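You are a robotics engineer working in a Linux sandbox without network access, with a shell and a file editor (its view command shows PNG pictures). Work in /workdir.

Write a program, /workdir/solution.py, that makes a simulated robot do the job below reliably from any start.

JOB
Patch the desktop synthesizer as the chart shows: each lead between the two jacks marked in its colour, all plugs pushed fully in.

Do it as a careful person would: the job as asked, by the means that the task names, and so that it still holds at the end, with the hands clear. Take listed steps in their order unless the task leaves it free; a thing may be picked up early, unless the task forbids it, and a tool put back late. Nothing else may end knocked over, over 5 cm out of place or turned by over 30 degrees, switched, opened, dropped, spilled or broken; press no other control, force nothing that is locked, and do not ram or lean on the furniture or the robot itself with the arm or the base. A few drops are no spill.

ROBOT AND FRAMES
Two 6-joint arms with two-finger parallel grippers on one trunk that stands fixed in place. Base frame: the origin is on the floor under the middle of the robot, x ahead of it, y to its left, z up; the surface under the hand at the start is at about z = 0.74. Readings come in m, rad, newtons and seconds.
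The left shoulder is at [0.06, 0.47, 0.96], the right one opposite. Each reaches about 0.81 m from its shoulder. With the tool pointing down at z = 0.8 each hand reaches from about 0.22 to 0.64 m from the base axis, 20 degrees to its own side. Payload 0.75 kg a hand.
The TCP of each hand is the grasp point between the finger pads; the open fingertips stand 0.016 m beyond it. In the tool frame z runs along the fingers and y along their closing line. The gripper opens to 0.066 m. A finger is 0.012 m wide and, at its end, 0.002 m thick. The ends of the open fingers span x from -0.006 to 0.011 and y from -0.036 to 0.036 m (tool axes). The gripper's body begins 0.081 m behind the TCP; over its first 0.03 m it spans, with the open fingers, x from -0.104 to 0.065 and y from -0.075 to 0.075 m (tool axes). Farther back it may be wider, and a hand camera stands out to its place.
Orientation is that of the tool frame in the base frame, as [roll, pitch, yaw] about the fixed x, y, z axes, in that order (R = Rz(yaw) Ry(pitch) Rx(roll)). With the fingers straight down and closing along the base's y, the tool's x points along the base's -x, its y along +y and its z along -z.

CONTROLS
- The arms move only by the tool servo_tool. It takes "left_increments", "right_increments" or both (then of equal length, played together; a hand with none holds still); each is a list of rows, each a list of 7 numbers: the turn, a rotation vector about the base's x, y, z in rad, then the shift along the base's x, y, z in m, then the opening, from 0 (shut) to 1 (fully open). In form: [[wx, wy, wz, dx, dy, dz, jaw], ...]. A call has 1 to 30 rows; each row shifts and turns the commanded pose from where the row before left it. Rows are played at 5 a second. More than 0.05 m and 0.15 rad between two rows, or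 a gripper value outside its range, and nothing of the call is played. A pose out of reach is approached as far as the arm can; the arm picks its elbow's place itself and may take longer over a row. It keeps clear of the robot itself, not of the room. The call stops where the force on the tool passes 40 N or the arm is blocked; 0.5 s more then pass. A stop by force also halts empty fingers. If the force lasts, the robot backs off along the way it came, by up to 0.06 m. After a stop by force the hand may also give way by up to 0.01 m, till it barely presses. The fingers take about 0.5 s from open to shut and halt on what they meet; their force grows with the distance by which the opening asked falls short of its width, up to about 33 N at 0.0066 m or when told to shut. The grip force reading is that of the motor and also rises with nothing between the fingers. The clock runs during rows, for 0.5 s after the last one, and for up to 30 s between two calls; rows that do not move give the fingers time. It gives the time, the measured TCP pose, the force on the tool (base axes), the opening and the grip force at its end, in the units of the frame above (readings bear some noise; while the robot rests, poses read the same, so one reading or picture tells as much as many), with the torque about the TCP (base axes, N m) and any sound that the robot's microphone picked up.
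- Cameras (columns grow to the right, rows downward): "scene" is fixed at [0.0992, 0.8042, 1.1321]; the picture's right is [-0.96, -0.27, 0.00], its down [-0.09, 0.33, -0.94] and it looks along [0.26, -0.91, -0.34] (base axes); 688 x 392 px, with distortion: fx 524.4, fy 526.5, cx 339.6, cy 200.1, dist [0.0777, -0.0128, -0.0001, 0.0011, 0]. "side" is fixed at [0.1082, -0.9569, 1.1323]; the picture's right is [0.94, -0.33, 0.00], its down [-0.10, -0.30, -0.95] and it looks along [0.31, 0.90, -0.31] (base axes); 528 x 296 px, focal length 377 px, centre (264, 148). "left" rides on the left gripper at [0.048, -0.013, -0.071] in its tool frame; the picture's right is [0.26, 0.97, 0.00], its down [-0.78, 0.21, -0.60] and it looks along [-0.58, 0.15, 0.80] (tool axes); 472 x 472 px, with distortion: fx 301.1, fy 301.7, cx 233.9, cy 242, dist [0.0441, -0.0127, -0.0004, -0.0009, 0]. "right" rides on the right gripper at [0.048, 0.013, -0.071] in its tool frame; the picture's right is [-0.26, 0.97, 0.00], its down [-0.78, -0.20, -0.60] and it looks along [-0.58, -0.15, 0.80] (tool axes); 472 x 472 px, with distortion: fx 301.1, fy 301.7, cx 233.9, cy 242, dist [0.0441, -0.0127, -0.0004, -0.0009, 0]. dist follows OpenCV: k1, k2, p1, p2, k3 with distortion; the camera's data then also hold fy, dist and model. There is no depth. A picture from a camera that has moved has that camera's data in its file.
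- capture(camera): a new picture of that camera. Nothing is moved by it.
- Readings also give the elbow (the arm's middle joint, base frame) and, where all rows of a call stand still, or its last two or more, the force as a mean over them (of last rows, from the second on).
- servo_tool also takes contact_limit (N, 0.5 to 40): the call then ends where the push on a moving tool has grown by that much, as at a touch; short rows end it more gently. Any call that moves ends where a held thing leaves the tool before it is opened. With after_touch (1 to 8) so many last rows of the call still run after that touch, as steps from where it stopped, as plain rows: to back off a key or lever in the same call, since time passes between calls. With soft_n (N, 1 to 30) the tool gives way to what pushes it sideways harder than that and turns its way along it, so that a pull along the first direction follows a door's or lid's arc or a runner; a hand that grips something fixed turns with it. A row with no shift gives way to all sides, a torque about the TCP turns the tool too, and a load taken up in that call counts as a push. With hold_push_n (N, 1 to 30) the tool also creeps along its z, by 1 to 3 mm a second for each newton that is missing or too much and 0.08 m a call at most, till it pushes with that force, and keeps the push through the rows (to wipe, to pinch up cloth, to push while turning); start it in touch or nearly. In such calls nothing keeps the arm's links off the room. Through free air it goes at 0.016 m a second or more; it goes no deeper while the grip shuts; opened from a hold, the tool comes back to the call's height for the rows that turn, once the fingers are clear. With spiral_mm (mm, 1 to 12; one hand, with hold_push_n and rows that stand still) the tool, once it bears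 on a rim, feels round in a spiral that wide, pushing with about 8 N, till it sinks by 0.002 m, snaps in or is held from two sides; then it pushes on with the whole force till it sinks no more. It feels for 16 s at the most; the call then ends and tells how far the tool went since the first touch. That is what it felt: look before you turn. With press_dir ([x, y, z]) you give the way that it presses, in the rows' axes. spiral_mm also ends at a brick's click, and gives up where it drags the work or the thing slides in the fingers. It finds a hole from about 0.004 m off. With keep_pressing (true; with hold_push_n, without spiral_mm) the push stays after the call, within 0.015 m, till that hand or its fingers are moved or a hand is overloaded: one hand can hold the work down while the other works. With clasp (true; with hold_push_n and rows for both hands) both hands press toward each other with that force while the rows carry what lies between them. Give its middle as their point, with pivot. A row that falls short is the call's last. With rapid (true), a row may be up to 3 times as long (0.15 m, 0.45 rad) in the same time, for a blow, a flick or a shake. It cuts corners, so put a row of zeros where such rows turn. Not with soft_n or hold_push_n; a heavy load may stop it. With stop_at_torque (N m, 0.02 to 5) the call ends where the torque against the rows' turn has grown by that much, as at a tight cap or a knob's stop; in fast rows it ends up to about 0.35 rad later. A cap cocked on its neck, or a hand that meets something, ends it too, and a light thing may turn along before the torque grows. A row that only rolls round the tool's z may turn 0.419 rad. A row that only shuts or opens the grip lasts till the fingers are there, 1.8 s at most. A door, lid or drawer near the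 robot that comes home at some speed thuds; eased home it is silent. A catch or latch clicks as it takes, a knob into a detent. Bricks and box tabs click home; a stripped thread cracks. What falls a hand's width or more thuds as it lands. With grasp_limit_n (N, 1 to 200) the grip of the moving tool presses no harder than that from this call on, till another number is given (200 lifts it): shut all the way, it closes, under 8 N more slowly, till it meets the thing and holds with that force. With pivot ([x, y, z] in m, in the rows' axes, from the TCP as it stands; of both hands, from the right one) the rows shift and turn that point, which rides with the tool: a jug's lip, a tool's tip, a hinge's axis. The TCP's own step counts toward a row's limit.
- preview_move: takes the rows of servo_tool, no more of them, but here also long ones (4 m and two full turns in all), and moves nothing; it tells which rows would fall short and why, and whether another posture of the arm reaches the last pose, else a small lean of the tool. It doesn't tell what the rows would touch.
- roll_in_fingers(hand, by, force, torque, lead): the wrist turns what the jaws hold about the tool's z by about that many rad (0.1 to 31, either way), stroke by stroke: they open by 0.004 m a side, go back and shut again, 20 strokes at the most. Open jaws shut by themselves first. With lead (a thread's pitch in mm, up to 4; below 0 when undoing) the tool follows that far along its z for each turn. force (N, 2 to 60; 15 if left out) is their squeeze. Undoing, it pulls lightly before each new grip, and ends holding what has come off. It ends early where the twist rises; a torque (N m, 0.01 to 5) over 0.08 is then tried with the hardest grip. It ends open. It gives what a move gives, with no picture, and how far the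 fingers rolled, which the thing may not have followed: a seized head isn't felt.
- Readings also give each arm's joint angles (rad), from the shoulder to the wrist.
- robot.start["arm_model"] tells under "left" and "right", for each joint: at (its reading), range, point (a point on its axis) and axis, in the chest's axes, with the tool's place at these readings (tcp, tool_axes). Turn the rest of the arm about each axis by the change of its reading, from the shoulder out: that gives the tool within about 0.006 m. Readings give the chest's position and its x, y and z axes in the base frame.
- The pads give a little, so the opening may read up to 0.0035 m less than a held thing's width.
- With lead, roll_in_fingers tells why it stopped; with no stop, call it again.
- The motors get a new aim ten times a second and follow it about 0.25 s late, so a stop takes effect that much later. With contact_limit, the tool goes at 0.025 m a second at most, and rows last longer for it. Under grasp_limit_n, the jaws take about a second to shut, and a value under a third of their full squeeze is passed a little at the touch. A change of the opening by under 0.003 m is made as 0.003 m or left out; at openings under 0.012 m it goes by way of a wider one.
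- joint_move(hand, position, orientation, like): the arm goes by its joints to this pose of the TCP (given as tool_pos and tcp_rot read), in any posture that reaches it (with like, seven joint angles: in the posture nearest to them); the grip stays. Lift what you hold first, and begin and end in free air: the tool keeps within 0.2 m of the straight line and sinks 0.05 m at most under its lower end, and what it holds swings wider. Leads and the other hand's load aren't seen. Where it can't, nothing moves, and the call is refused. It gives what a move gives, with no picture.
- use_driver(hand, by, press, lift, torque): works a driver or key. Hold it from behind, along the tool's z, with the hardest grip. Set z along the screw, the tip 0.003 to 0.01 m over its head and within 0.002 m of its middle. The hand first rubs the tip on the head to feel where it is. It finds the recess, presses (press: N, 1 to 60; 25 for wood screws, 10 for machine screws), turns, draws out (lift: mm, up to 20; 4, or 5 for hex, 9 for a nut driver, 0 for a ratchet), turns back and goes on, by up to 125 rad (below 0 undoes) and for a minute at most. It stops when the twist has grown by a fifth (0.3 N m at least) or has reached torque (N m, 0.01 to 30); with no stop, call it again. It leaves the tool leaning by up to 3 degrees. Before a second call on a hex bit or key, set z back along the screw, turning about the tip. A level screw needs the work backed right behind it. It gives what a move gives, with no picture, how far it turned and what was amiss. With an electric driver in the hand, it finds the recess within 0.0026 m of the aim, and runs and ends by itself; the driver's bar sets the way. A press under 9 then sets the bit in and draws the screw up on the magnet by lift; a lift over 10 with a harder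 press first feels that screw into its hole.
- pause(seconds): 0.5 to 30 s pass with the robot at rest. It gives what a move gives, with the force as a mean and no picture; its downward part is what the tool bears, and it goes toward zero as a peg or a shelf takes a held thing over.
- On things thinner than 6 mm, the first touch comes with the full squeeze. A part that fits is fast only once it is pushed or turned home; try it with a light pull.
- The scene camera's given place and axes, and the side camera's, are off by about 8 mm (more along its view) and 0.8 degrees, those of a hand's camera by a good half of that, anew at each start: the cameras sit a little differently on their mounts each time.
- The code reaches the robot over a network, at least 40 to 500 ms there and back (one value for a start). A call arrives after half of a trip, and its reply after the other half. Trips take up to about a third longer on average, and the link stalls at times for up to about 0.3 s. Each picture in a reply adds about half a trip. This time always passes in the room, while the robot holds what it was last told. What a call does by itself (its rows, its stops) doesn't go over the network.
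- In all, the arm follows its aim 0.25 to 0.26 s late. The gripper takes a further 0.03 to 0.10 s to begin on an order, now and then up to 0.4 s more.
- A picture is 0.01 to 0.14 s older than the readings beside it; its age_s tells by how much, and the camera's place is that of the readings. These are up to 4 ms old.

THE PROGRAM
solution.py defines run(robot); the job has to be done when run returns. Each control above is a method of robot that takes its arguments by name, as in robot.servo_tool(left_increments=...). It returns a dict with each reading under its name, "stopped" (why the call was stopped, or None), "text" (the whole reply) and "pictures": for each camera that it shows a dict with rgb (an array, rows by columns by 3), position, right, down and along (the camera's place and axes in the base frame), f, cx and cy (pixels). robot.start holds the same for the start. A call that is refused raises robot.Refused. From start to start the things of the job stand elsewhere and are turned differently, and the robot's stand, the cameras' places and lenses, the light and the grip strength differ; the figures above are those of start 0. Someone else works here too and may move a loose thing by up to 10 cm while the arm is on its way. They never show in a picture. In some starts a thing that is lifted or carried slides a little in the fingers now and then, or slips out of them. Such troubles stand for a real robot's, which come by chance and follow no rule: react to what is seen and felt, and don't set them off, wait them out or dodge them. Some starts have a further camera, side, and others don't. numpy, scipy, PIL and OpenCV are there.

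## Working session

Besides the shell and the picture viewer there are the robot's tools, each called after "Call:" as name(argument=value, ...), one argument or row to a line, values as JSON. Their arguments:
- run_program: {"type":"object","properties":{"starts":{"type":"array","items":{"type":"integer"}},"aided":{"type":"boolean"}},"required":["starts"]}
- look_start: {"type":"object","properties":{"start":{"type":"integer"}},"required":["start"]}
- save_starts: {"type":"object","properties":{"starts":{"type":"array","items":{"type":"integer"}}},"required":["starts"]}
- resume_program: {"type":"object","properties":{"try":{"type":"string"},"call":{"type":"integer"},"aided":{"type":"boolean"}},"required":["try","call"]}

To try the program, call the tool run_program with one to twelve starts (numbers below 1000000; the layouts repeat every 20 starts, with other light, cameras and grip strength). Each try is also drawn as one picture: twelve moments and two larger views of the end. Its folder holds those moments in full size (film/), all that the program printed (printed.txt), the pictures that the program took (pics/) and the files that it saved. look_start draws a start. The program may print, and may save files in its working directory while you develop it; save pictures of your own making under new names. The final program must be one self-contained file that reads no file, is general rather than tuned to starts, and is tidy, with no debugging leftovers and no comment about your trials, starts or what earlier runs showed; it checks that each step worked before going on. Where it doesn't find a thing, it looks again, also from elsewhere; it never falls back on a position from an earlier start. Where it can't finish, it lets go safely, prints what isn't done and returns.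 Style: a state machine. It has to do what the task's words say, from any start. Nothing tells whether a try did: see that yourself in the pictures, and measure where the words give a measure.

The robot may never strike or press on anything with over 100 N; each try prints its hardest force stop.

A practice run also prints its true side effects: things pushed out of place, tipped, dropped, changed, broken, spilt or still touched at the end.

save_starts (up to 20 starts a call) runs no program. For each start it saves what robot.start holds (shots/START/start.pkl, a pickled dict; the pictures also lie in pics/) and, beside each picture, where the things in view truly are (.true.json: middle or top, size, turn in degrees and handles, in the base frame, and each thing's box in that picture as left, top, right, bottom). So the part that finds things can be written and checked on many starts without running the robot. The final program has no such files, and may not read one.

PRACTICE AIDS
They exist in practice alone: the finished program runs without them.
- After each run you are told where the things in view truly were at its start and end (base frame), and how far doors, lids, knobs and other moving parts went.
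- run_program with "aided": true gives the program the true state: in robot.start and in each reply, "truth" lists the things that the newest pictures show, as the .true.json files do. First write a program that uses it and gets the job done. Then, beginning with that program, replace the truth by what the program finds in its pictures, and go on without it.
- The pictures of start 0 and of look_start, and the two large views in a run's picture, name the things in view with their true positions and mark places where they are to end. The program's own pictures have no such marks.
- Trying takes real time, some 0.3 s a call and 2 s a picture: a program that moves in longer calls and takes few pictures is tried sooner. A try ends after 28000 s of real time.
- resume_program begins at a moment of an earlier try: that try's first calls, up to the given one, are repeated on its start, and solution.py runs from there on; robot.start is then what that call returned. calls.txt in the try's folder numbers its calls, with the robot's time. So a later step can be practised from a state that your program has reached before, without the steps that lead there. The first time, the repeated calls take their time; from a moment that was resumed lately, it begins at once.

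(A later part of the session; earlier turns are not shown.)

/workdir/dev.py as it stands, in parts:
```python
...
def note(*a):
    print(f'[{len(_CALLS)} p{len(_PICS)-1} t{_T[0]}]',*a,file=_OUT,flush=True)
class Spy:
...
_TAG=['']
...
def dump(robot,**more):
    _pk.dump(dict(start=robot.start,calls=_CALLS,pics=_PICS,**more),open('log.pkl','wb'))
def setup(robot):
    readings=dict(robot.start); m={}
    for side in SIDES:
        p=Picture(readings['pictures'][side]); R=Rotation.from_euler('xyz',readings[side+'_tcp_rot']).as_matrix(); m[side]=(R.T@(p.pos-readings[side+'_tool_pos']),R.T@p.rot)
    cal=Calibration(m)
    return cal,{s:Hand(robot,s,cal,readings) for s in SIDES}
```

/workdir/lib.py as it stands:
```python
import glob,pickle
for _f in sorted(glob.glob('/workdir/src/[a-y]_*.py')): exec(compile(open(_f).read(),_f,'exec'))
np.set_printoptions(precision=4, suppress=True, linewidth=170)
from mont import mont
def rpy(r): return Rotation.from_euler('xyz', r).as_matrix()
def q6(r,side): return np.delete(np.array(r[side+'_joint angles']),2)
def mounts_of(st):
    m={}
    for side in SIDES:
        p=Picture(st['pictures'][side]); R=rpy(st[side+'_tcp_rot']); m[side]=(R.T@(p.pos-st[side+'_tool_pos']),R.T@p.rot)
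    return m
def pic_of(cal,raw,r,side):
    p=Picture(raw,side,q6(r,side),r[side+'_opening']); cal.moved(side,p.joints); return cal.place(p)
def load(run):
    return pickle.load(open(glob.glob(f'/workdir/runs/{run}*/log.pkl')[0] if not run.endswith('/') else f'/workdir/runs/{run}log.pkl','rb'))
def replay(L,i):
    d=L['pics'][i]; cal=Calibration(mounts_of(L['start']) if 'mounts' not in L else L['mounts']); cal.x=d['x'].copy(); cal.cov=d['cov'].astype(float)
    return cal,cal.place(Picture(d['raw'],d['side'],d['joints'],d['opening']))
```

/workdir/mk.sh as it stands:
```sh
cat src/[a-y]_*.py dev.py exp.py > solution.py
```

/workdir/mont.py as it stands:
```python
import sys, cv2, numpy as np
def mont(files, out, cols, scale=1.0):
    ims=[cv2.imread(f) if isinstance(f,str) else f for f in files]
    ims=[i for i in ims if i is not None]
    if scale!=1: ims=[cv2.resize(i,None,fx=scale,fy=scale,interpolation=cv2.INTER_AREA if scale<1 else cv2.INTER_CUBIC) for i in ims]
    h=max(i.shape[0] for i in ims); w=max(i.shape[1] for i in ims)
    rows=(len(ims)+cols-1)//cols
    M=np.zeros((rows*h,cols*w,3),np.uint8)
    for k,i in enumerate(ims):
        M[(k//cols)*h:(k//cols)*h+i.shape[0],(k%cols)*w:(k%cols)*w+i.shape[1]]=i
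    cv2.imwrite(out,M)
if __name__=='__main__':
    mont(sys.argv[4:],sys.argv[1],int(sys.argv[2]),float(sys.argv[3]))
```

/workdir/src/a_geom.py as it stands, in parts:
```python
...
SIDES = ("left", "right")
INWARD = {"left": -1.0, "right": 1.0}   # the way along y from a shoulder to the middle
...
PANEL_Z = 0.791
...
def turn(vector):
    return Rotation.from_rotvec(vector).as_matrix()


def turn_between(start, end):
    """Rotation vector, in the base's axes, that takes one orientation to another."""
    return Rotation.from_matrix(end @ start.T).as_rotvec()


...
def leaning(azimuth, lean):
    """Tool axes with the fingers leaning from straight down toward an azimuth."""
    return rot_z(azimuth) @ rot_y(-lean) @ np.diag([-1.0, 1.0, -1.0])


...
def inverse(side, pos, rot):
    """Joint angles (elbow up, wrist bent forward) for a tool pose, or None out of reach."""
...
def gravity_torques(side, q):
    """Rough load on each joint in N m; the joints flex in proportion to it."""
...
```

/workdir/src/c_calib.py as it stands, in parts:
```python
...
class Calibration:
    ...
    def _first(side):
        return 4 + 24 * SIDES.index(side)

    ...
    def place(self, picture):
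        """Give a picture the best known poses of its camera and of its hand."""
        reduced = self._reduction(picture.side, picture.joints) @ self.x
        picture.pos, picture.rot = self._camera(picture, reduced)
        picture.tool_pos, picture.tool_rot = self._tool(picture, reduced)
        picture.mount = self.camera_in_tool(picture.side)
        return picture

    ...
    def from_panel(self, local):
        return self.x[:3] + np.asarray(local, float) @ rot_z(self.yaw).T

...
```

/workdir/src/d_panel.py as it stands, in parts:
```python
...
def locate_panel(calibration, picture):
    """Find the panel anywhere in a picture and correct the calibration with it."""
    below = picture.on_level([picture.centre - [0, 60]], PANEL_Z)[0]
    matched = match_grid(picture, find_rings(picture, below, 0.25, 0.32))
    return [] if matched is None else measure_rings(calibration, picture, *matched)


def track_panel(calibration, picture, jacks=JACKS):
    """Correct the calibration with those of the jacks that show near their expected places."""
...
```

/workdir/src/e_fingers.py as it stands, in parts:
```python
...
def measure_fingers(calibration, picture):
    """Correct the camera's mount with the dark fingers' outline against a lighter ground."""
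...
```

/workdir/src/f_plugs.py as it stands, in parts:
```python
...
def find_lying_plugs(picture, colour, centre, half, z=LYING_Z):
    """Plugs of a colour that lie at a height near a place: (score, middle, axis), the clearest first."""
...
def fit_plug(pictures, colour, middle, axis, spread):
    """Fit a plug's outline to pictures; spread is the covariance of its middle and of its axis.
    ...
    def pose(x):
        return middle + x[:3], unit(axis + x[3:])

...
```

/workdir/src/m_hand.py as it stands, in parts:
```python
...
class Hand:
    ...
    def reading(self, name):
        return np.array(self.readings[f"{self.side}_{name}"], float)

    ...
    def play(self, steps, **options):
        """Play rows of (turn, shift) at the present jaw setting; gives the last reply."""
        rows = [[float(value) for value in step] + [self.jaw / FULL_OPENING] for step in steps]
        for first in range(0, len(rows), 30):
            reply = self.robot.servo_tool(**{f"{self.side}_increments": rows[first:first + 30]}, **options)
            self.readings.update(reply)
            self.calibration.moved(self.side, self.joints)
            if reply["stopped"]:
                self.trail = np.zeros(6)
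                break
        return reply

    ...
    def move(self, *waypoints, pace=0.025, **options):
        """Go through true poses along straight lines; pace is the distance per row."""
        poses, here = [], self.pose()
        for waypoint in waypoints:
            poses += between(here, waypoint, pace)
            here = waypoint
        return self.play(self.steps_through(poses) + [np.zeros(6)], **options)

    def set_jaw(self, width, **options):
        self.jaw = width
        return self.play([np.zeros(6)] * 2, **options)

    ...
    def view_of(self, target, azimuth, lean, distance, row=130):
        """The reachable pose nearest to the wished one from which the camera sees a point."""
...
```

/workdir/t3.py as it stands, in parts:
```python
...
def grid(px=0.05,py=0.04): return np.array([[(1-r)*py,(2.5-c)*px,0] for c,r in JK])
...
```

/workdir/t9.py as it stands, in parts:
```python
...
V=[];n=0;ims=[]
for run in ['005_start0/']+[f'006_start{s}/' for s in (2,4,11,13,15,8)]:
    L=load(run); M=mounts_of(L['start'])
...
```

View /workdir/v/a.png

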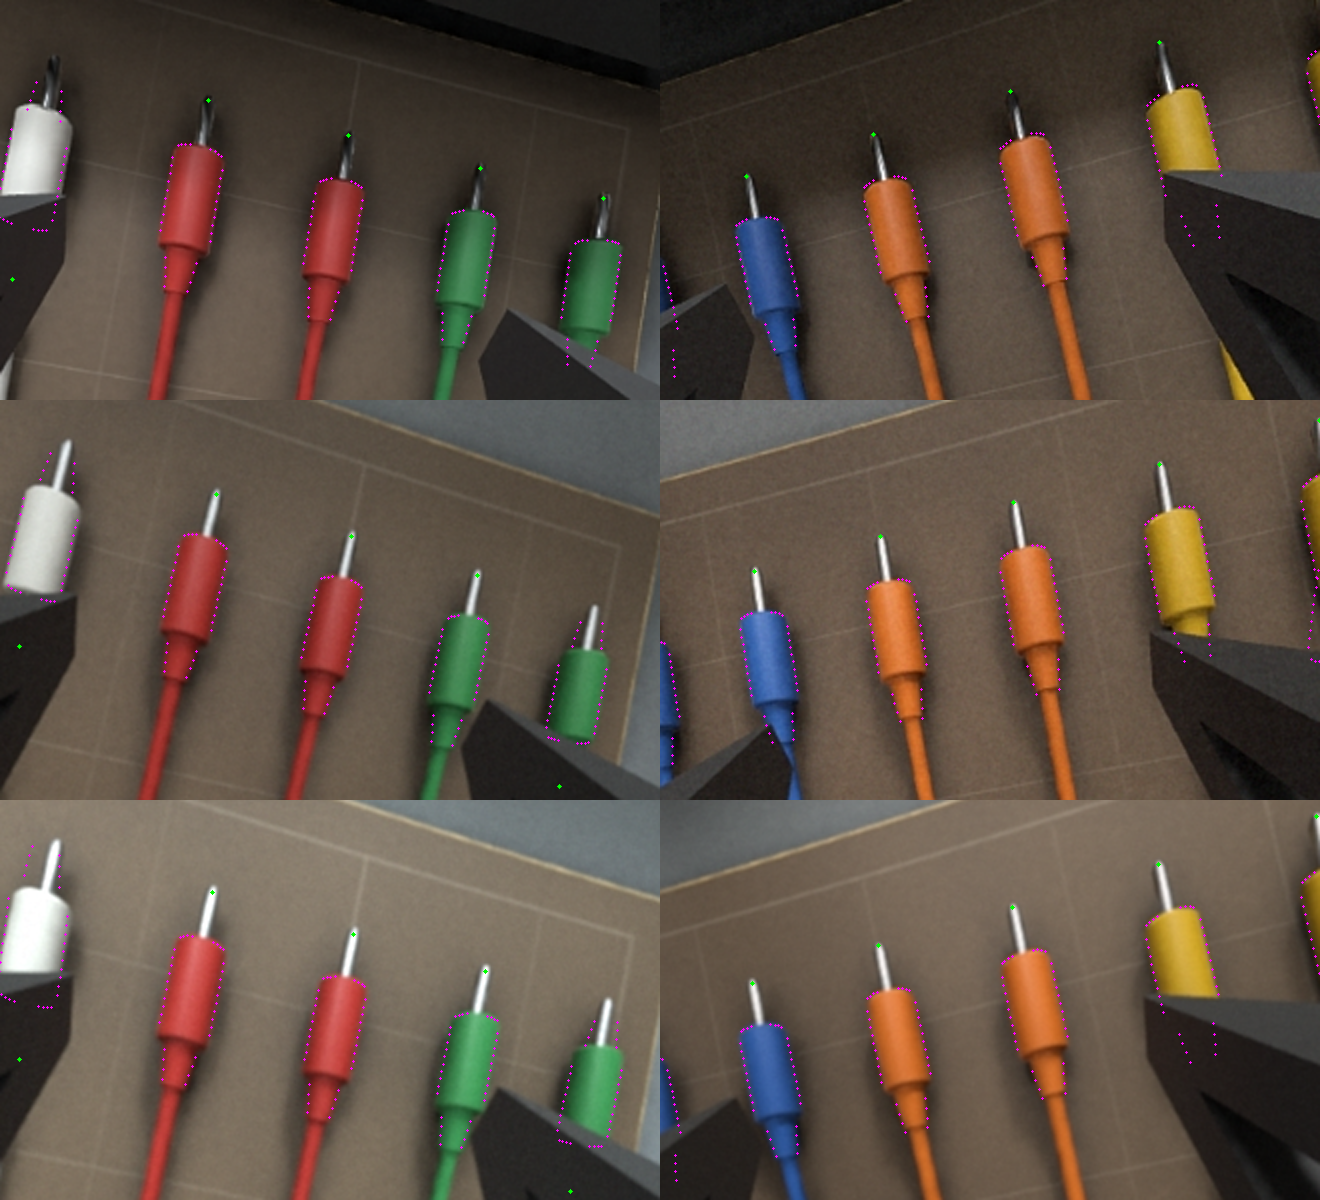

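```bash
cd /workdir && python3 t9.py | tail -16; cat > t13.py <<'E'
from lib import *
for run in ['005_start0/']+[f'006_start{s}/' for s in (2,4,11,13,15,8)]:
    L=load(run)
    for side in SIDES:
        I=[i for i,d in enumerate(L['pics']) if d['tag'] in('fingers','plugs') and d['side']==side]
        cal,p=replay(L,I[0]); f=cal._first(side)+12
        print(run,side,(cal.x[f:f+6]*1000).round(1),(np.sqrt(np.diag(cal.cov))[f:f+6]*1000).round(1))
        for i in I:
            p=cal.place(replay(L,i)[1]); ok=measure_fingers(cal,p)
            if run[:3]=='005' or i==I[-1]: print('     ',p.opening,ok,(cal.x[f:f+6]*1000).round(1))
E
python3 t13.py
```

```text
[    0.0072    -0.0026   584.648      0.2169     0.4137     0.3464 -2882.7345 28968.4676     0.0932] 0.21652677639998796 [-0.3749  0.6744 -1.8216 -0.364   0.5886 -3.2448] [3.8125 1.7381 4.3614 4.7135 4.0011 5.1447]
[     0.0072     -0.0026 263085.2763      0.2167      0.4127      0.3462 134677.7362 162174.8322      0.0932] 0.2326167260739209 [-0.414   0.6797 -1.8081 -0.3638  0.2293 -3.1806] [3.8131 1.7487 4.3651 4.8048 3.4666 5.0667]
[[ -5.4   1.5   4.2   2.    1.6  -5.1]
 [ -7.   -0.9   1.7   3.2  -4.    1.9]
 [ -3.    0.7  -2.5  -6.3  -0.7  -5.4]
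 [  5.1  -1.3  -6.1   0.5  -1.3  -0.8]
 [  3.    0.5  -2.   -6.6  -1.   -5.1]
 [  2.8  -0.5  -1.8   4.1   0.3  -2.8]
 [  0.7  -1.3  -2.3  -0.9  -2.3  -4.3]
 [  0.5  -0.2   0.9  -1.3  -5.7   8.1]
 [ -6.2   0.6  -1.   -5.7   3.3 -10.6]
 [ -2.7   0.5  -2.9   1.9   0.5  -2.3]
 [  4.8   2.1  -9.8  -0.8   3.7 -11.5]
 [  2.6   1.5   4.8  -7.6  -1.    1.7]
 [ -0.6   0.6 -10.2   1.9   9.1   0.1]
 [ -0.4   5.9   1.7  10.5   0.7  -8.3]]
005_start0/ left [-3.7  1.   5.2  2.3  1.1  0.7] [2.  2.6 2.2 5.7 5.3 5.9]
      0.066 True [-5.4  1.4  4.5  0.6 -0.8 -5.3]
      0.066 True [-5.4  1.2  4.5 -0.7  0.9 -7.6]
      0.03 False [-5.5  1.   4.4 -1.3  2.7 -8.6]
      0.014 True [-5.6  1.4  4.3  1.5  3.9 -6.5]
005_start0/ right [-5.4 -0.1  6.  -2.6 -2.1  1.3] [1.9 2.4 1.9 5.6 5.2 5.9]
      0.066 True [-6.8 -0.9  1.9  4.6 -7.   0.4]
      0.066 True [-6.9 -0.6  2.   6.3 -6.4  3.2]
      0.03 True [-6.9 -0.5  2.   6.8 -5.8  3.8]
      0.014 True [-7.  -0.7  1.9  4.6 -4.6  2.9]
006_start2/ left [-2.5 -0.4  1.3  0.4  0.4 -2.1] [2.2 2.7 2.3 5.5 5.2 5.9]
      0.014 True [-3.2  0.7 -2.4 -5.4  1.8 -6.8]
006_start2/ right [ 0.4 -0.2  1.8  0.1  0.5  0.2] [2.1 2.4 2.  5.4 5.1 5.9]
      0.014 True [ 4.9 -1.4 -6.  -0.5  0.4 -0.7]
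006_start4/ left [ 1.2 -0.6  2.6 -0.5 -3.6  0.9] [2.1 2.6 2.1 5.4 5.2 5.9]
      0.014 True [ 3.   0.7 -1.7 -5.2 -2.5 -4.6]
006_start4/ right [-0.5 -0.1  4.1 -0.2  1.1 -3.5] [2.1 2.4 2.  5.4 5.1 5.9]
      0.014 True [ 2.7 -0.6 -1.7  2.7  2.1 -2.4]
006_start11/ left [-0.3 -1.6  0.3 -0.7 -1.3 -1.3] [2.3 2.7 2.5 5.7 5.6 5.9]
      0.014 True [ 0.3 -0.9 -2.5  2.9  3.3 -3. ]
006_start11/ right [-1.4 -1.5  5.9 -2.3  0.3 -2.2] [2.1 2.3 1.9 5.3 5.2 5.9]
      0.014 True [ 0.3 -0.4  0.9 -2.5 -2.6  6.8]
006_start13/ left [-3.2 -1.5  0.6 -0.6  0.4 -1.4] [2.3 2.7 2.5 5.6 5.4 5.9]
      0.0139 True [ -6.3   0.4  -0.9  -6.4   5.7 -12.4]
006_start13/ right [-2.1  0.4  1.8 -2.   1.4  0.7] [2.1 2.3 2.2 5.1 5.2 5.9]
      0.0139 True [-2.8  0.4 -3.   1.   3.7 -2.5]
006_start15/ left [-0.9  0.1 -0.1  1.3  3.5 -0. ] [2.1 2.7 2.1 5.4 5.1 5.9]
      0.0139 True [ 4.7  2.4 -9.7  0.6  5.7 -9.8]
006_start15/ right [ 0.8 -1.4  6.1 -2.4  0.8 -1. ] [2.2 2.5 2.1 5.5 5.2 5.9]
      0.0139 True [ 2.6  1.3  4.8 -8.3  0.   1. ]
006_start8/ left [-2.7 -1.  -0.9  2.8  3.  -0.6] [2.2 2.7 2.1 5.5 5.2 5.9]
      0.0139 True [-0.4  0.6 -9.7  1.2  6.4 -0.3]
006_start8/ right [-2.8  1.9  5.3 -0.3 -0.2 -0.1] [2.1 2.3 2.  5.4 5.2 5.9]
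      0.0139 True [-0.6  6.   1.8 11.8  3.7 -7.3]
```

```bash
cd /workdir && cat > exp.py <<'E'
PICK=np.radians(40)
def run(robot):
    robot=Spy(robot)
    try:
        cal,H=setup(robot)
        def park(side): H[side].move((np.array([0.30,-0.36*INWARD[side],1.0]),leaning(0,0)))
        def go(h,pose,**k):
            r=h.move(pose,**k); p,R=h.pose(); note(h.side,'err',((p-pose[0])*1000).round(1),np.degrees(turn_between(pose[1],R)).round(1),'F',h.reading('ft_force'))
        def look(h,tag): _TAG[0]=tag; return h.look()
        park('right'); found=False
        side='left'; h=H[side]; s=INWARD[side]
        for dx,dy in ((0,0),(-.08,0),(.06,0),(0,-.08),(0,.08)):
            tgt=np.array([0.42,0,PANEL_Z])+[dx,dy-0.06*s,0]
            go(h,h.view_of(tgt,-0.26*s,0.1,0.30,150))
            j=locate_panel(cal,look(h,'locate')); note('locate',len(j),cal.x[:4])
            if len(j)>=5: break
        go(h,h.view_of(cal.from_panel([0,-0.05*s,0]),0.3*s,0.55,0.24,100))
        note('track',len(track_panel(cal,look(h,'cal'))))
        go(h,h.view_of(cal.from_panel([-0.03,-0.15*s,0]),0,-0.45,0.2,150))
        note('track',len(track_panel(cal,look(h,'cal'))))
        go(h,h.view_of(cal.from_panel([-0.115,-0.28*s,-0.036]),0,-0.7,0.17,120))
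        p=look(h,'plugs'); note('fingers',measure_fingers(cal,p))
        plugs=find_lying_plugs(p,'red',cal.from_panel([-0.115,-0.28*s,0]),.1); note(plugs)
        _,m,a=min(plugs,key=lambda q:abs(q[1][1]))
        def grasp(m,a): return m-0.012*a+[0,0,0.009],leaning(np.arctan2(-a[1],-a[0]),-PICK)
        h.jaw=0.03
        for up in (0.03,0.012):
            pos,rot=grasp(m,a); go(h,(pos+[0,0,up],rot))
            p=look(h,'pre'); note('fingers',measure_fingers(cal,p))
            m,a,q=fit_plug([p],'red',m,a,np.diag(np.array([.004,.004,.0003,.1,.1,.001])**2)); note(m,a,q)
        pos,rot=grasp(m,a); go(h,(pos-[0,0,0.002],rot),pace=.005); look(h,'down')
        go(h,(pos-[0,0,0.006],rot),pace=.005); look(h,'down')
        h.set_jaw(0); note(h.opening,h.reading('finger_force'),robot.last['text']); look(h,'held')
        tp,tr=h.pose(); ml,al=tr.T@(m-tp),tr.T@a; note('in hand',ml,al)
        go(h,(pos+[0,0,0.05],rot)); look(h,'held'); robot.capture(camera='scene')
        az=-0.5; R=leaning(az,np.pi/2-PICK); jack=cal.jack((0,1))
        def over(z): return jack+[0,0,z]-R@(ml+PIN_TIP*al),R
        h.move((pos+[0,0,0.13],rot),over(0.07)); look(h,'held'); robot.capture(camera='scene')
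        note('track',len(track_panel(cal,look(h,'over'))))
        for z in (0.03,0.008):
            jack=cal.jack((0,1)); go(h,over(z),pace=.01); note('track',len(track_panel(cal,look(h,'over'))))
        robot.capture(camera='scene')
        _pk.dump((cal.x,cal.cov,h.trail,ml,al),open('state.pkl','wb'))
    except Exception: note(_tb.format_exc()); print(_tb.format_exc())
    dump(robot)
E
sh mk.sh
```

```text
(no output)
```

Call:
run_program(
  starts=[2],
  aided=true,
)

```text
start 2: the program ran to its end; ended at 40 s after 31 calls; force stops 0; side effects: patch red b is still touched; picture: runs/007_start2/film.png
truly, at the start (base frame, m): green patch lead middle [0.47, 0.312, 0.751]; green patch plug middle [0.34, 0.331, 0.755], turned -91.0 degrees; green patch plug middle [0.339, 0.296, 0.755], turned -91.0 degrees; red patch lead middle [0.469, 0.242, 0.751]; red patch plug middle [0.339, 0.261, 0.755], turned -91.0 degrees; red patch plug middle [0.338, 0.226, 0.755], turned -91.0 degrees; white patch lead middle [0.469, 0.172, 0.751]; white patch plug middle [0.338, 0.191, 0.755], turned -91.0 degrees; white patch plug middle [0.338, 0.156, 0.755], turned -91.0 degrees; yellow patch lead middle [0.464, -0.248, 0.751]; yellow patch plug middle [0.333, -0.229, 0.755], turned -91.0 degrees; yellow patch plug middle [0.333, -0.264, 0.755], turned -91.0 degrees; orange patch lead middle [0.463, -0.318, 0.751]; orange patch plug middle [0.332, -0.299, 0.755], turned -91.0 degrees; orange patch plug middle [0.332, -0.334, 0.755], turned -91.0 degrees; blue patch lead middle [0.462, -0.388, 0.751]
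truly, at the end (base frame, m): green patch lead middle [0.47, 0.312, 0.751]; green patch plug middle [0.34, 0.331, 0.755], turned -91.0 degrees; green patch plug middle [0.339, 0.296, 0.755], turned -91.0 degrees; red patch lead middle [0.483, 0.163, 0.797]; red patch plug middle [0.341, 0.27, 0.755], turned 56.0 degrees; red patch plug middle [0.454, 0.093, 0.824], turned -124.0 degrees; white patch lead middle [0.468, 0.172, 0.751]; white patch plug middle [0.338, 0.191, 0.755], turned -91.0 degrees; white patch plug middle [0.338, 0.156, 0.755], turned -91.0 degrees; yellow patch lead middle [0.463, -0.248, 0.751]; yellow patch plug middle [0.333, -0.229, 0.755], turned -91.0 degrees; yellow patch plug middle [0.332, -0.264, 0.755], turned -91.0 degrees; orange patch lead middle [0.463, -0.318, 0.751]; orange patch plug middle [0.332, -0.299, 0.755], turned -91.0 degrees; orange patch plug middle [0.332, -0.334, 0.755], turned -91.0 degrees; blue patch lead middle [0.462, -0.388, 0.751]
```

```bash
cd /workdir && cat runs/007_start2/out.txt; cat > show.py <<'E'
from lib import *
import sys
L=load(sys.argv[1]); I=[int(a) for a in sys.argv[4:]]
ims=[]
for i in I:
    im=np.ascontiguousarray(L['pics'][i]['raw']['rgb'][:,:,::-1]).astype(np.uint8); cv2.putText(im,f"{i} {L['pics'][i]['tag']}",(5,im.shape[0]-8),0,.7,(255,0,255),2); ims.append(im)
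mont(ims,'v/a.png',int(sys.argv[2]),float(sys.argv[3]))
E
python3 show.py 007 3 1 5 7 8 9 11 13; ls runs/007_start2/pics runs/007_start2/film
```

```text
[2 p-1 t5.0] left err [-0.2 -1.  -4.5] [ 0.6 -0.2  0. ] F [-7.4 11.8 -5.5]
[3 p0 t5.0] locate 10 [ 0.4357 -0.0463  0.791  -0.0711]
[4 p0 t8.2] left err [-0.6  2.4 -0.6] [-0.   0.9 -0.5] F [ 5.5 -9.9 -0.7]
[5 p1 t8.2] track 11
[6 p1 t11.6] left err [1.3 2.8 0.9] [0.5 0.1 1. ] F [-13.6  10.8  -2.3]
[7 p2 t11.6] track 4
[8 p2 t14.5] left err [-3.1  1.3  1.9] [-0.5  0.2  0.1] F [ 4.  -1.7  1.9]
[9 p3 t14.5] fingers True
[9 p3 t14.5] [(np.float64(0.9062012448147099), array([0.3384, 0.2548, 0.755 ]), array([-1.    , -0.0084,  0.    ])), (np.float64(0.9006244025224691), array([0.3374, 0.2212, 0.755 ]), array([-1.    , -0.0084,  0.    ]))]
[10 p3 t16.8] left err [-2.1 -2.3  1.8] [ 0.5 -0.1 -0.2] F [10.  -4.7 -4.4]
[11 p4 t16.8] fingers True
[11 p4 t16.8] [0.3382 0.2213 0.7547] [-1.      0.0064 -0.    ] 0.9722222222222222
[12 p4 t18.6] left err [2.  1.3 0.6] [-0.2 -0.4 -0.3] F [-7.2  4.2  3.8]
[13 p5 t18.6] fingers True
[13 p5 t18.6] [0.3393 0.222  0.7541] [-1.      0.0094 -0.    ] 0.8333333333333334
[14 p5 t21.0] left err [ 0.3 -0.3 -0.3] [-0.3 -0.2  0.1] F [-7.4  5.2  2.8]
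[16 p6 t22.9] left err [-0.3  0.   1.2] [-0.2  0.2  0. ] F [-8.2  4.9  5.8]
[18 p7 t24.8] 0.0107 33.4 time: 24.8
left_tool_pos: [0.3543, 0.224, 0.7627]
left_tcp_rot: [-3.117, -0.686, 3.074]
left_ft_force: [-5.7, 3.1, 6.4]
left_mean force: [-6.07, 3.42, 5.94]
left_moment: [-0.09, 0.03, 0.01]
left_opening: 0.0107
left_finger_force: 33.4
left_joint angles: [0.536, 0.843, 0.0, 1.447, 0.314, 1.478, 0.344]
left_elbow: [0.287, 0.3358, 1.1149]
right_tool_pos: [0.2994, -0.3592, 1.0093]
right_tcp_rot: [3.128, 0.014, 3.138]
right_ft_force: [2.1, 1.5, -0.9]
right_mean force: [2.1, 1.28, -0.31]
right_moment: [0.03, -0.03, 0.0]
right_opening: 0.066
right_finger_force: 0.1
right_joint angles: [0.428, -0.311, 0.0, 2.065, 0.007, 1.368, 0.428]
right_elbow: [0.0279, -0.485, 1.2639]
left joints allow a turn about the tool's z of: [3.316, -2.618]
chest position: [-0.0, 0.0001, 0.9601]
chest axes: [[1.0, 0.0, 0.0001], [0.0, 1.0, 0.0], [-0.0001, 0.0, 1.0]]
[19 p8 t24.8] in hand [0.0065 0.0005 0.0107] [ 0.7642 -0.0009  0.6449]
[20 p8 t27.1] left err [-0.9  1.9 -1.1] [0.8 0.3 0.2] F [ 7.7 -4.8 -4.2]
[26 p11 t33.1] track 1
[27 p11 t36.5] left err [-1.2  0.1  0.9] [-0.2 -0.2 -0.3] F [ 1.4 -1.2  2.2]
[28 p12 t36.5] track 3
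[29 p12 t38.8] left err [ 1.5  2.3 -0.2] [0.4 0.2 0.2] F [ 1.7 -0.5  1.4]
[30 p13 t38.8] track 2
runs/007_start2/film:
00_0s.png
01_5s.png
02_12s.png
03_17s.png
04_23s.png
05_28s.png
06_28s.png
07_33s.png
08_34s.png
09_39s.png
10_40s.png
11_40s.png

runs/007_start2/pics:
000_left.json
000_left.png
000_right.json
000_right.png
000_scene.json
000_scene.png
000_side.json
000_side.png
003_left.json
003_left.png
006_left.json
006_left.png
009_left.json
009_left.png
011_left.json
011_left.png
014_left.json
014_left.png
016_left.json
016_left.png
018_left.json
018_left.png
021_left.json
021_left.png
023_left.json
023_left.png
025_left.json
025_left.png
026_scene.json
026_scene.png
029_left.json
029_left.png
030_scene.json
030_scene.png
031_left.json
031_left.png
033_left.json
033_left.png
035_left.json
035_left.png
037_scene.json
037_scene.png
```

View /workdir/v/a.png

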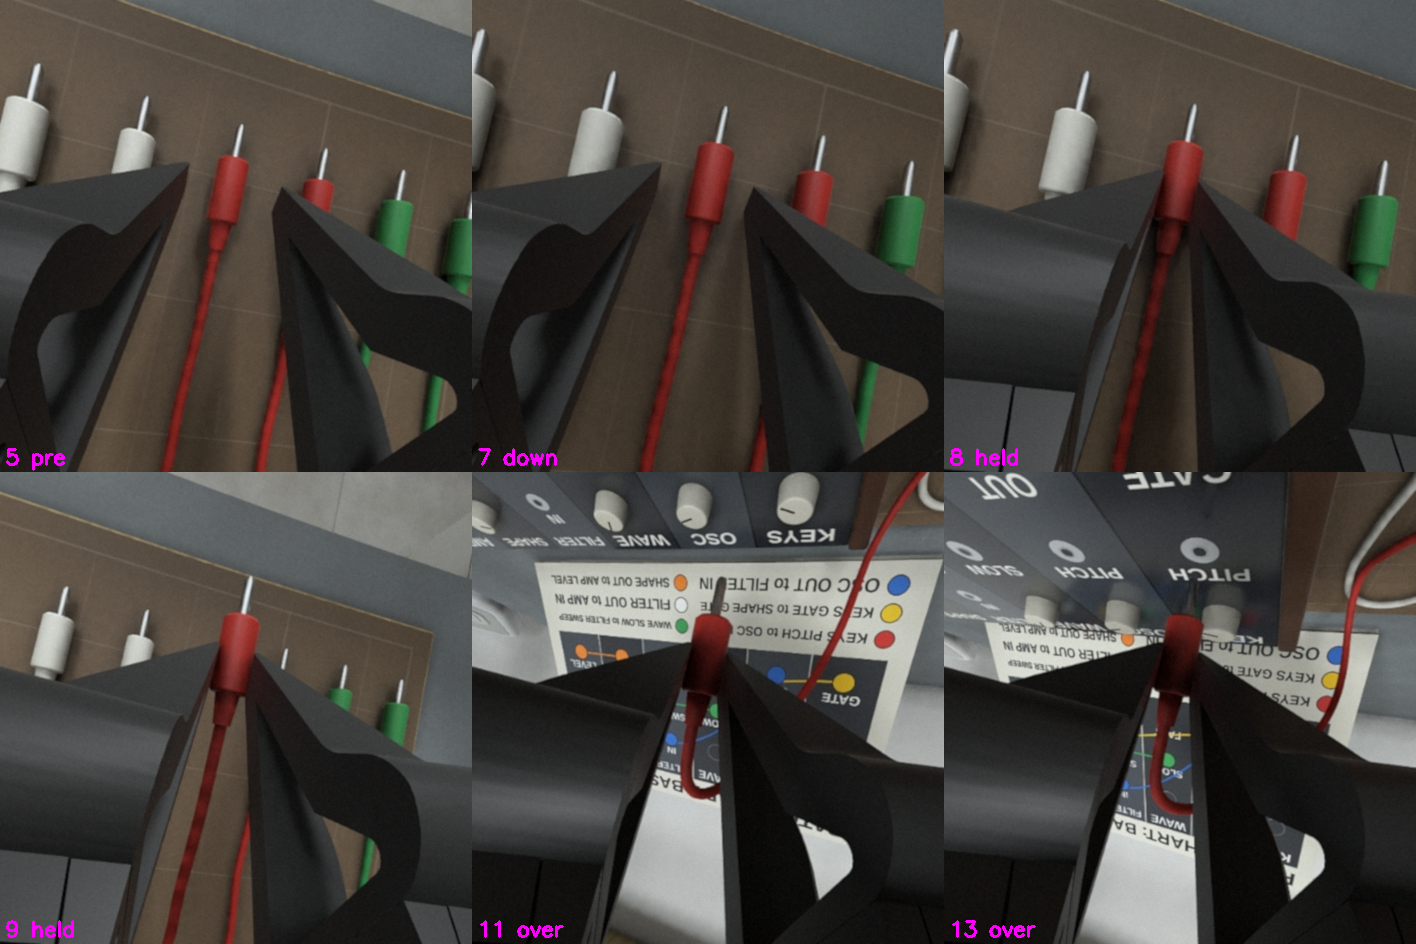

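```bash
cd /workdir && python3 mont.py v/a.png 2 1.0 runs/007_start2/film/0[5789]*.png; cat runs/007_start2/calls.txt | tail -8 | cut -c1-200; python3 -c "
from lib import *
L=load('007')
for d in L['pics'][7:]:
    print([(t['centre'],t['yaw'],t['tilt']) for t in d['truth'] if t['name']=='red patch plug'])
print(L['pics'][-1]['truth'])"
```

```text
24 33.4 s capture
25 33.9 s capture
26 34.4 s capture
27 36.5 s servo_tool
28 36.9 s capture
29 38.8 s servo_tool
30 39.1 s capture
31 39.6 s capture
[([0.339, 0.261, 0.755], -91.0, 90), ([0.338, 0.226, 0.755], -91.0, 90)]
[([0.339, 0.261, 0.755], -91.0, 90), ([0.339, 0.225, 0.755], -90.0, 90)]
[([0.339, 0.262, 0.755], -91.0, 90), ([0.337, 0.228, 0.809], -90.0, 90)]
[([0.339, 0.267, 0.755], -123.0, 90), ([0.454, 0.082, 0.884], -125.0, 1)]
[([0.339, 0.267, 0.755], -123.0, 90), ([0.454, 0.082, 0.884], -125.0, 1)]
[([0.339, 0.267, 0.755], -123.0, 90), ([0.452, 0.087, 0.849], -124.0, 0)]
[([0.341, 0.269, 0.755], 56.0, 90), ([0.454, 0.093, 0.825], -124.0, 1)]
[{'name': 'green patch lead', 'centre': [0.47, 0.312, 0.751], 'corners': [[0.562, 0.294, 0.751], [0.567, 0.32, 0.751], [0.362, 0.331, 0.755], [0.361, 0.296, 0.755]], 'top_z': 0.755}, {'name': 'green patch plug', 'centre': [0.34, 0.331, 0.755], 'size': [0.012, 0.012, 0.048], 'yaw': -91.0, 'tilt': 90, 'foot_top_z': [0.749, 0.761]}, {'name': 'green patch plug', 'centre': [0.339, 0.296, 0.755], 'size': [0.012, 0.012, 0.048], 'yaw': -91.0, 'tilt': 90, 'foot_top_z': [0.749, 0.761]}, {'name': 'red patch lead', 'centre': [0.483, 0.163, 0.797], 'corners': [[0.459, 0.092, 0.87], [0.559, 0.154, 0.781], [0.36, 0.257, 0.755], [0.36, 0.257, 0.755]], 'top_z': 0.877}, {'name': 'red patch plug', 'centre': [0.341, 0.269, 0.755], 'size': [0.012, 0.012, 0.048], 'yaw': 56.0, 'tilt': 90, 'foot_top_z':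 [0.747, 0.763]}, {'name': 'red patch plug', 'centre': [0.454, 0.093, 0.825], 'size': [0.012, 0.012, 0.048], 'yaw': -124.0, 'tilt': 1, 'foot_top_z': [0.8, 0.849]}, {'name': 'white patch lead', 'centre': [0.468, 0.172, 0.751], 'corners': [[0.561, 0.154, 0.751], [0.566, 0.18, 0.751], [0.36, 0.191, 0.755], [0.36, 0.156, 0.755]], 'top_z': 0.755}, {'name': 'white patch plug', 'centre': [0.338, 0.191, 0.755], 'size': [0.012, 0.012, 0.048], 'yaw': -91.0, 'tilt': 90, 'foot_top_z': [0.749, 0.761]}, {'name': 'white patch plug', 'centre': [0.338, 0.156, 0.755], 'size': [0.012, 0.012, 0.048], 'yaw': -91.0, 'tilt': 90, 'foot_top_z': [0.749, 0.761]}, {'name': 'yellow patch lead', 'centre': [0.463, -0.248, 0.751], 'corners': [[0.354, -0.264, 0.755], [0.559, -0.263, 0.751], [0.558, -0.236, 0.751], [0.355, -0.229, 0.755]], 'top_z': 0.755}, {'name': 'yellow patch plug', 'centre': [0.333, -0.229, 0.755], 'size': [0.012, 0.012, 0.048], 'yaw': -91.0, 'tilt': 90, 'foot_top_z': [0.749, 0.761]}, {'name': 'yellow patch plug', 'centre': [0.332, -0.264, 0.755], 'size': [0.012, 0.012, 0.048], 'yaw': -91.0, 'tilt': 90, 'foot_top_z': [0.749, 0.761]}, {'name': 'orange patch lead', 'centre': [0.463, -0.318, 0.751], 'corners': [[0.354, -0.334, 0.755], [0.558, -0.333, 0.751], [0.557, -0.306, 0.751], [0.354, -0.299, 0.755]], 'top_z': 0.755}, {'name': 'orange patch plug', 'centre': [0.332, -0.299, 0.755], 'size': [0.012, 0.012, 0.048], 'yaw': -91.0, 'tilt': 90, 'foot_top_z': [0.749, 0.761]}, {'name': 'orange patch plug', 'centre': [0.332, -0.334, 0.755], 'size': [0.012, 0.012, 0.048], 'yaw': -91.0, 'tilt': 90, 'foot_top_z': [0.749, 0.761]}, {'name': 'blue patch lead', 'centre': [0.462, -0.388, 0.751], 'corners': [[0.554, -0.406, 0.751], [0.557, -0.375, 0.751], [0.353, -0.369, 0.755], [0.353, -0.404, 0.755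]], 'top_z': 0.755}]
```

View /workdir/v/a.png

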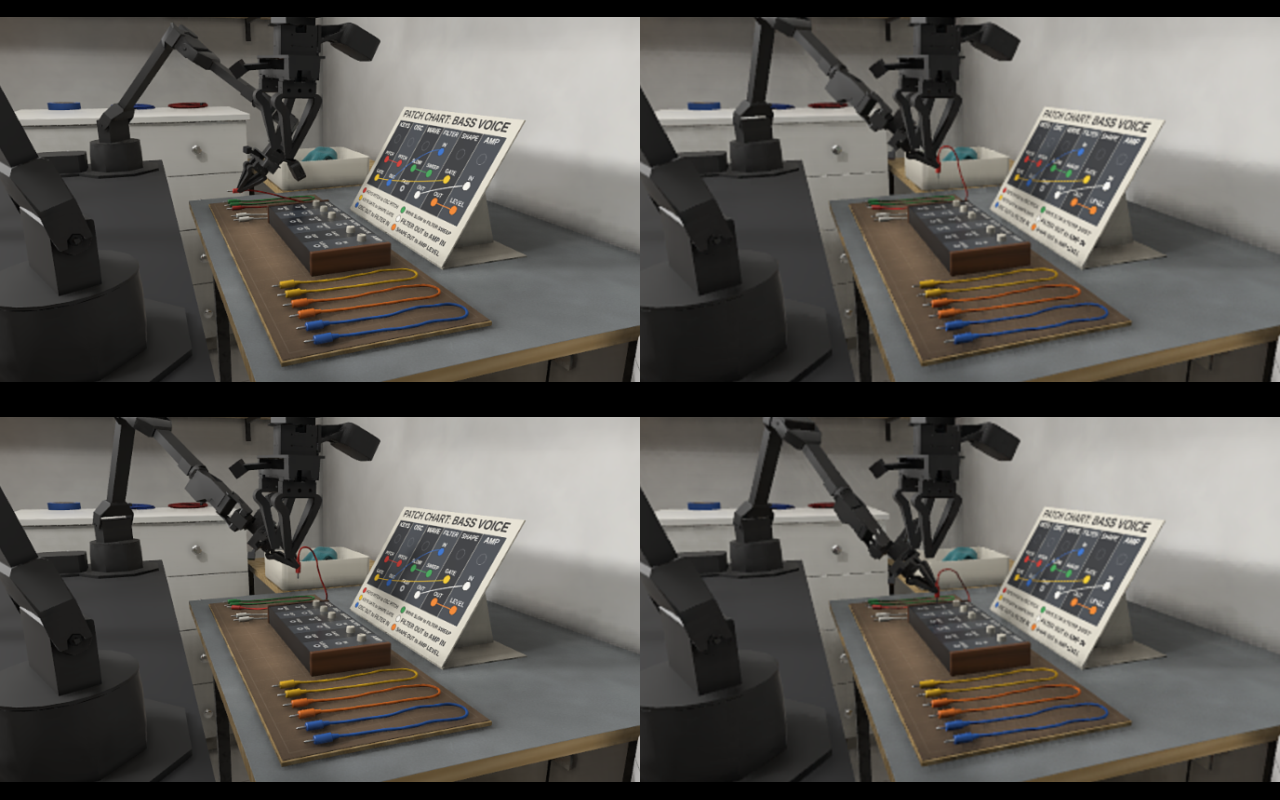

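```bash
cd /workdir && cat > t14.py <<'E'
from lib import *
import matplotlib; matplotlib.use('Agg'); import matplotlib.pyplot as plt
D=[]
for k,run in enumerate(['005_start0/']+[f'006_start{s}/' for s in (2,4,11,13,15,8)]+['007_start2/']):
    L=load(run); st=L['start']
    for side in SIDES:
        pos,R=np.array(st[side+'_tool_pos']),rpy(st[side+'_tcp_rot']); qc=inverse(side,pos,R); last=np.zeros(6); q=qc.copy()
        for n,kw,rep in L['calls']:
            if n!='servo_tool' or side+'_increments' not in kw: continue
            # play model: remember last extreme
            hist=[qc]
            for r in kw[side+'_increments']:
                R=turn(r[:3])@R; pos=pos+r[3:6]; x=inverse(side,pos,R); hist.append(x if x is not None else hist[-1])
            hist=np.array(hist); qc=hist[-1]
            qn=inverse(side,np.array(rep[side+'_tool_pos']),rpy(rep[side+'_tcp_rot']))
            W=np.array([.004,.014,.009,.005,.004,.005])*1.3
            for a,b in zip(hist,hist[1:]): last=np.clip(last+(b-a)/W,-1,1)
            D.append(np.r_[k,side=='right',qc-qn,last,gravity_torques(side,qn),qn])
D=np.array(D); fig,ax=plt.subplots(2,3,figsize=(15,8))
for j in range(6):
    a=ax.flat[j]; x=D[:,14+j] if j else D[:,20]
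    a.scatter(x,D[:,2+j],c=D[:,8+j],cmap='coolwarm',s=10); a.set_title(str(j)); a.grid()
plt.tight_layout(); plt.savefig('v/a.png',dpi=80)
E
python3 t14.py
```

```text
Traceback (most recent call last):
  File "/workdir/t14.py", line 2, in <module>
    import matplotlib; matplotlib.use('Agg'); import matplotlib.pyplot as plt
    ^^^^^^^^^^^^^^^^^
ModuleNotFoundError: No module named 'matplotlib'
```

View /workdir/v/a.png

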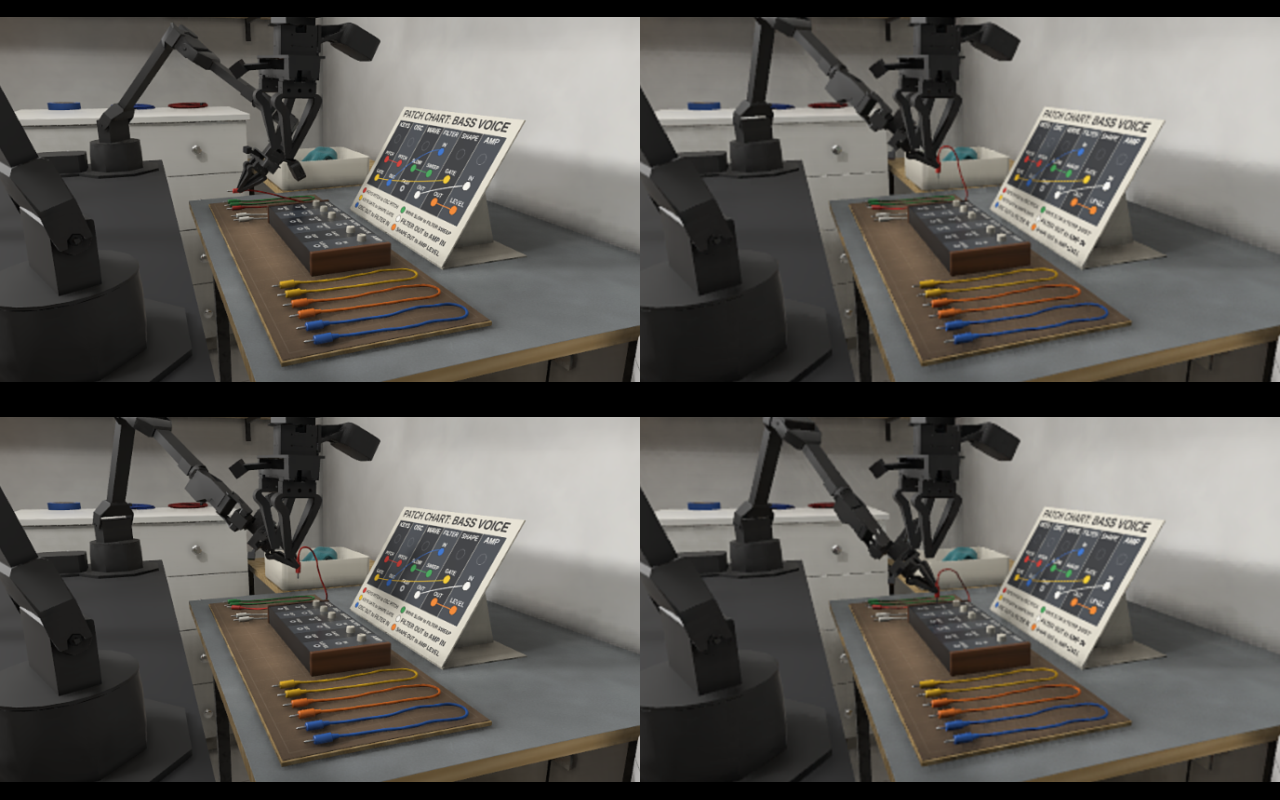

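```bash
cd /workdir && sed -i '/matplotlib/d; /^D=np.array/,$d' t14.py && cat >> t14.py <<'E'
D=np.array(D)
for j in range(6):
    g=D[:,14+j]; s=D[:,8+j]; m=abs(s)>.99
    A=np.c_[np.ones(len(D)),g,s,s*abs(g)][m]; y=D[m,2+j]*1000
    c=np.linalg.lstsq(A,y,rcond=None)[0]; r=y-A@c
    print(j,m.sum(),'g range',g.min().round(2),g.max().round(2),c.round(2),r.std().round(2),np.percentile(r,[5,25,50,75,95]).round(1))
    out=[]
    for k in range(8):
        for sd in (0,1):
            mm=(D[m,0]==k)&(D[m,1]==sd)
            if mm.sum()>6:
                cc=np.linalg.lstsq(A[mm][:,[0,2]],r[mm],rcond=None)[0]; out.append((*cc,(r[mm]-A[mm][:,[0,2]]@cc).std()))
    print(np.array(out).T.round(1))
E
python3 t14.py
```

```text
0 149 g range 0.0 0.0 [1.91 0.   0.29 0.  ] 3.44 [-6.4 -1.8  0.1  2.2  5.1]
[[-4.7  0.6  0.5 -1.2  5.  -0.6  0.2 -1.1  1.  -0.7 -1.7  2.  -1.   1.6  2.1]
 [-0.3 -0.9 -0.8  1.6  4.2  0.  -2.  -0.1 -1.   0.4  0.2 -0.7 -1.   0.4  0.8]
 [ 3.5  3.6  1.2  2.   3.1  1.6  2.9  3.9  3.3  2.7  1.9  0.7  2.2  2.2  3. ]]
1 153 g range 3.53 11.81 [12.07 -1.01  8.28  0.74] 7.32 [-12.4  -4.3   0.7   4.    9.8]
[[ 0.7  2.  -0.5 -1.1  0.4 -3.1  1.4 -1.7  7.2 -6.6 -0.5  3.6 -3.6 -1.   1.9]
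 [ 2.3 -1.  -0.1 -0.8  0.8 -0.8  8.  -4.5  4.7 -0.4 -2.9  1.4 -1.5 -1.  -1.3]
 [ 7.4  5.2  4.7  4.4  4.4  6.5 10.5  5.   5.9  4.   6.9  3.3  4.6  4.8  6.8]]
2 155 g range 2.48 4.96 [-36.11   5.31 -12.29   6.17] 12.96 [-29.4  -4.8   0.8   7.7  18.4]
[[  3.1   5.2   1.1   8.8  -4.    5.4 -11.5   2.5 -25.4   4.6  -3.2  -1.7   2.6   6.8  -2.4]
 [  1.3  -2.1  -1.4  -0.8   0.6  -0.4   7.5  -7.6  10.2   0.3  -4.8   3.3  -4.6   0.2  -0.9]
 [  9.1   8.3   8.1   5.3  10.7   8.1  14.4   5.4  13.4   8.5   8.6   5.8   6.9   4.1   6.8]]
3 144 g range -0.23 0.71 [-4.14 27.38  0.76 22.23] 6.9 [-9.1 -3.8 -0.6  3.2  9. ]
[[ 0.9 -4.1 -1.2 -2.8 -0.2  0.3 -0.7 -0.2  0.9 -2.6  3.3 -3.2  3.5 -3.8  7.6]
 [ 0.5 -0.4 -0.6  0.6  1.4  0.5  2.3 -1.7  2.   2.4 -0.7  3.2 -1.4  0.4 -4.1]
 [ 5.7  5.7  5.3  4.2  4.3  4.2  4.3  5.3  3.7  2.7  3.9  2.7  2.6  5.  15.5]]
4 154 g range -0.43 0.43 [  3.75 -13.59   8.95 -19.16] 9.63 [-15.9  -6.6  -0.2   6.1  16.6]
[[-1.  -4.9  2.8 -5.4  0.2 -2.2  6.8  0.5 17.8 -2.7  2.7 -1.8  2.  -5.1  4.9]
 [-0.5  2.8 -4.1 -0.8 -0.2 -1.3 -1.6 -2.5 -3.6  1.2 -0.4  1.7 -3.6  0.8  1.6]
 [ 8.5  8.3  5.7  7.4  9.   6.3 10.4  3.2 14.7  8.8  4.8  7.7  5.2  8.1  6.3]]
5 149 g range -0.01 0.01 [   1.98  145.62    3.86 -434.25] 6.49 [-6.8 -3.7 -0.3  3.8 10.2]
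[[-3.8  4.4 -2.8  1.2  1.8  1.4  1.1  0.3  2.5  1.5 -1.   4.6 -2.9  3.3 -7.2]
 [ 1.4  0.5  2.9  5.5 -0.3  0.6 -2.   0.5 -1.4  0.4 -2.1  1.   1.8  3.  -4. ]
 [ 3.7  5.5  3.5  3.7  3.6  3.2  5.9  5.7  4.6  4.1  2.6  4.6  2.4  4.8 11.2]]
```

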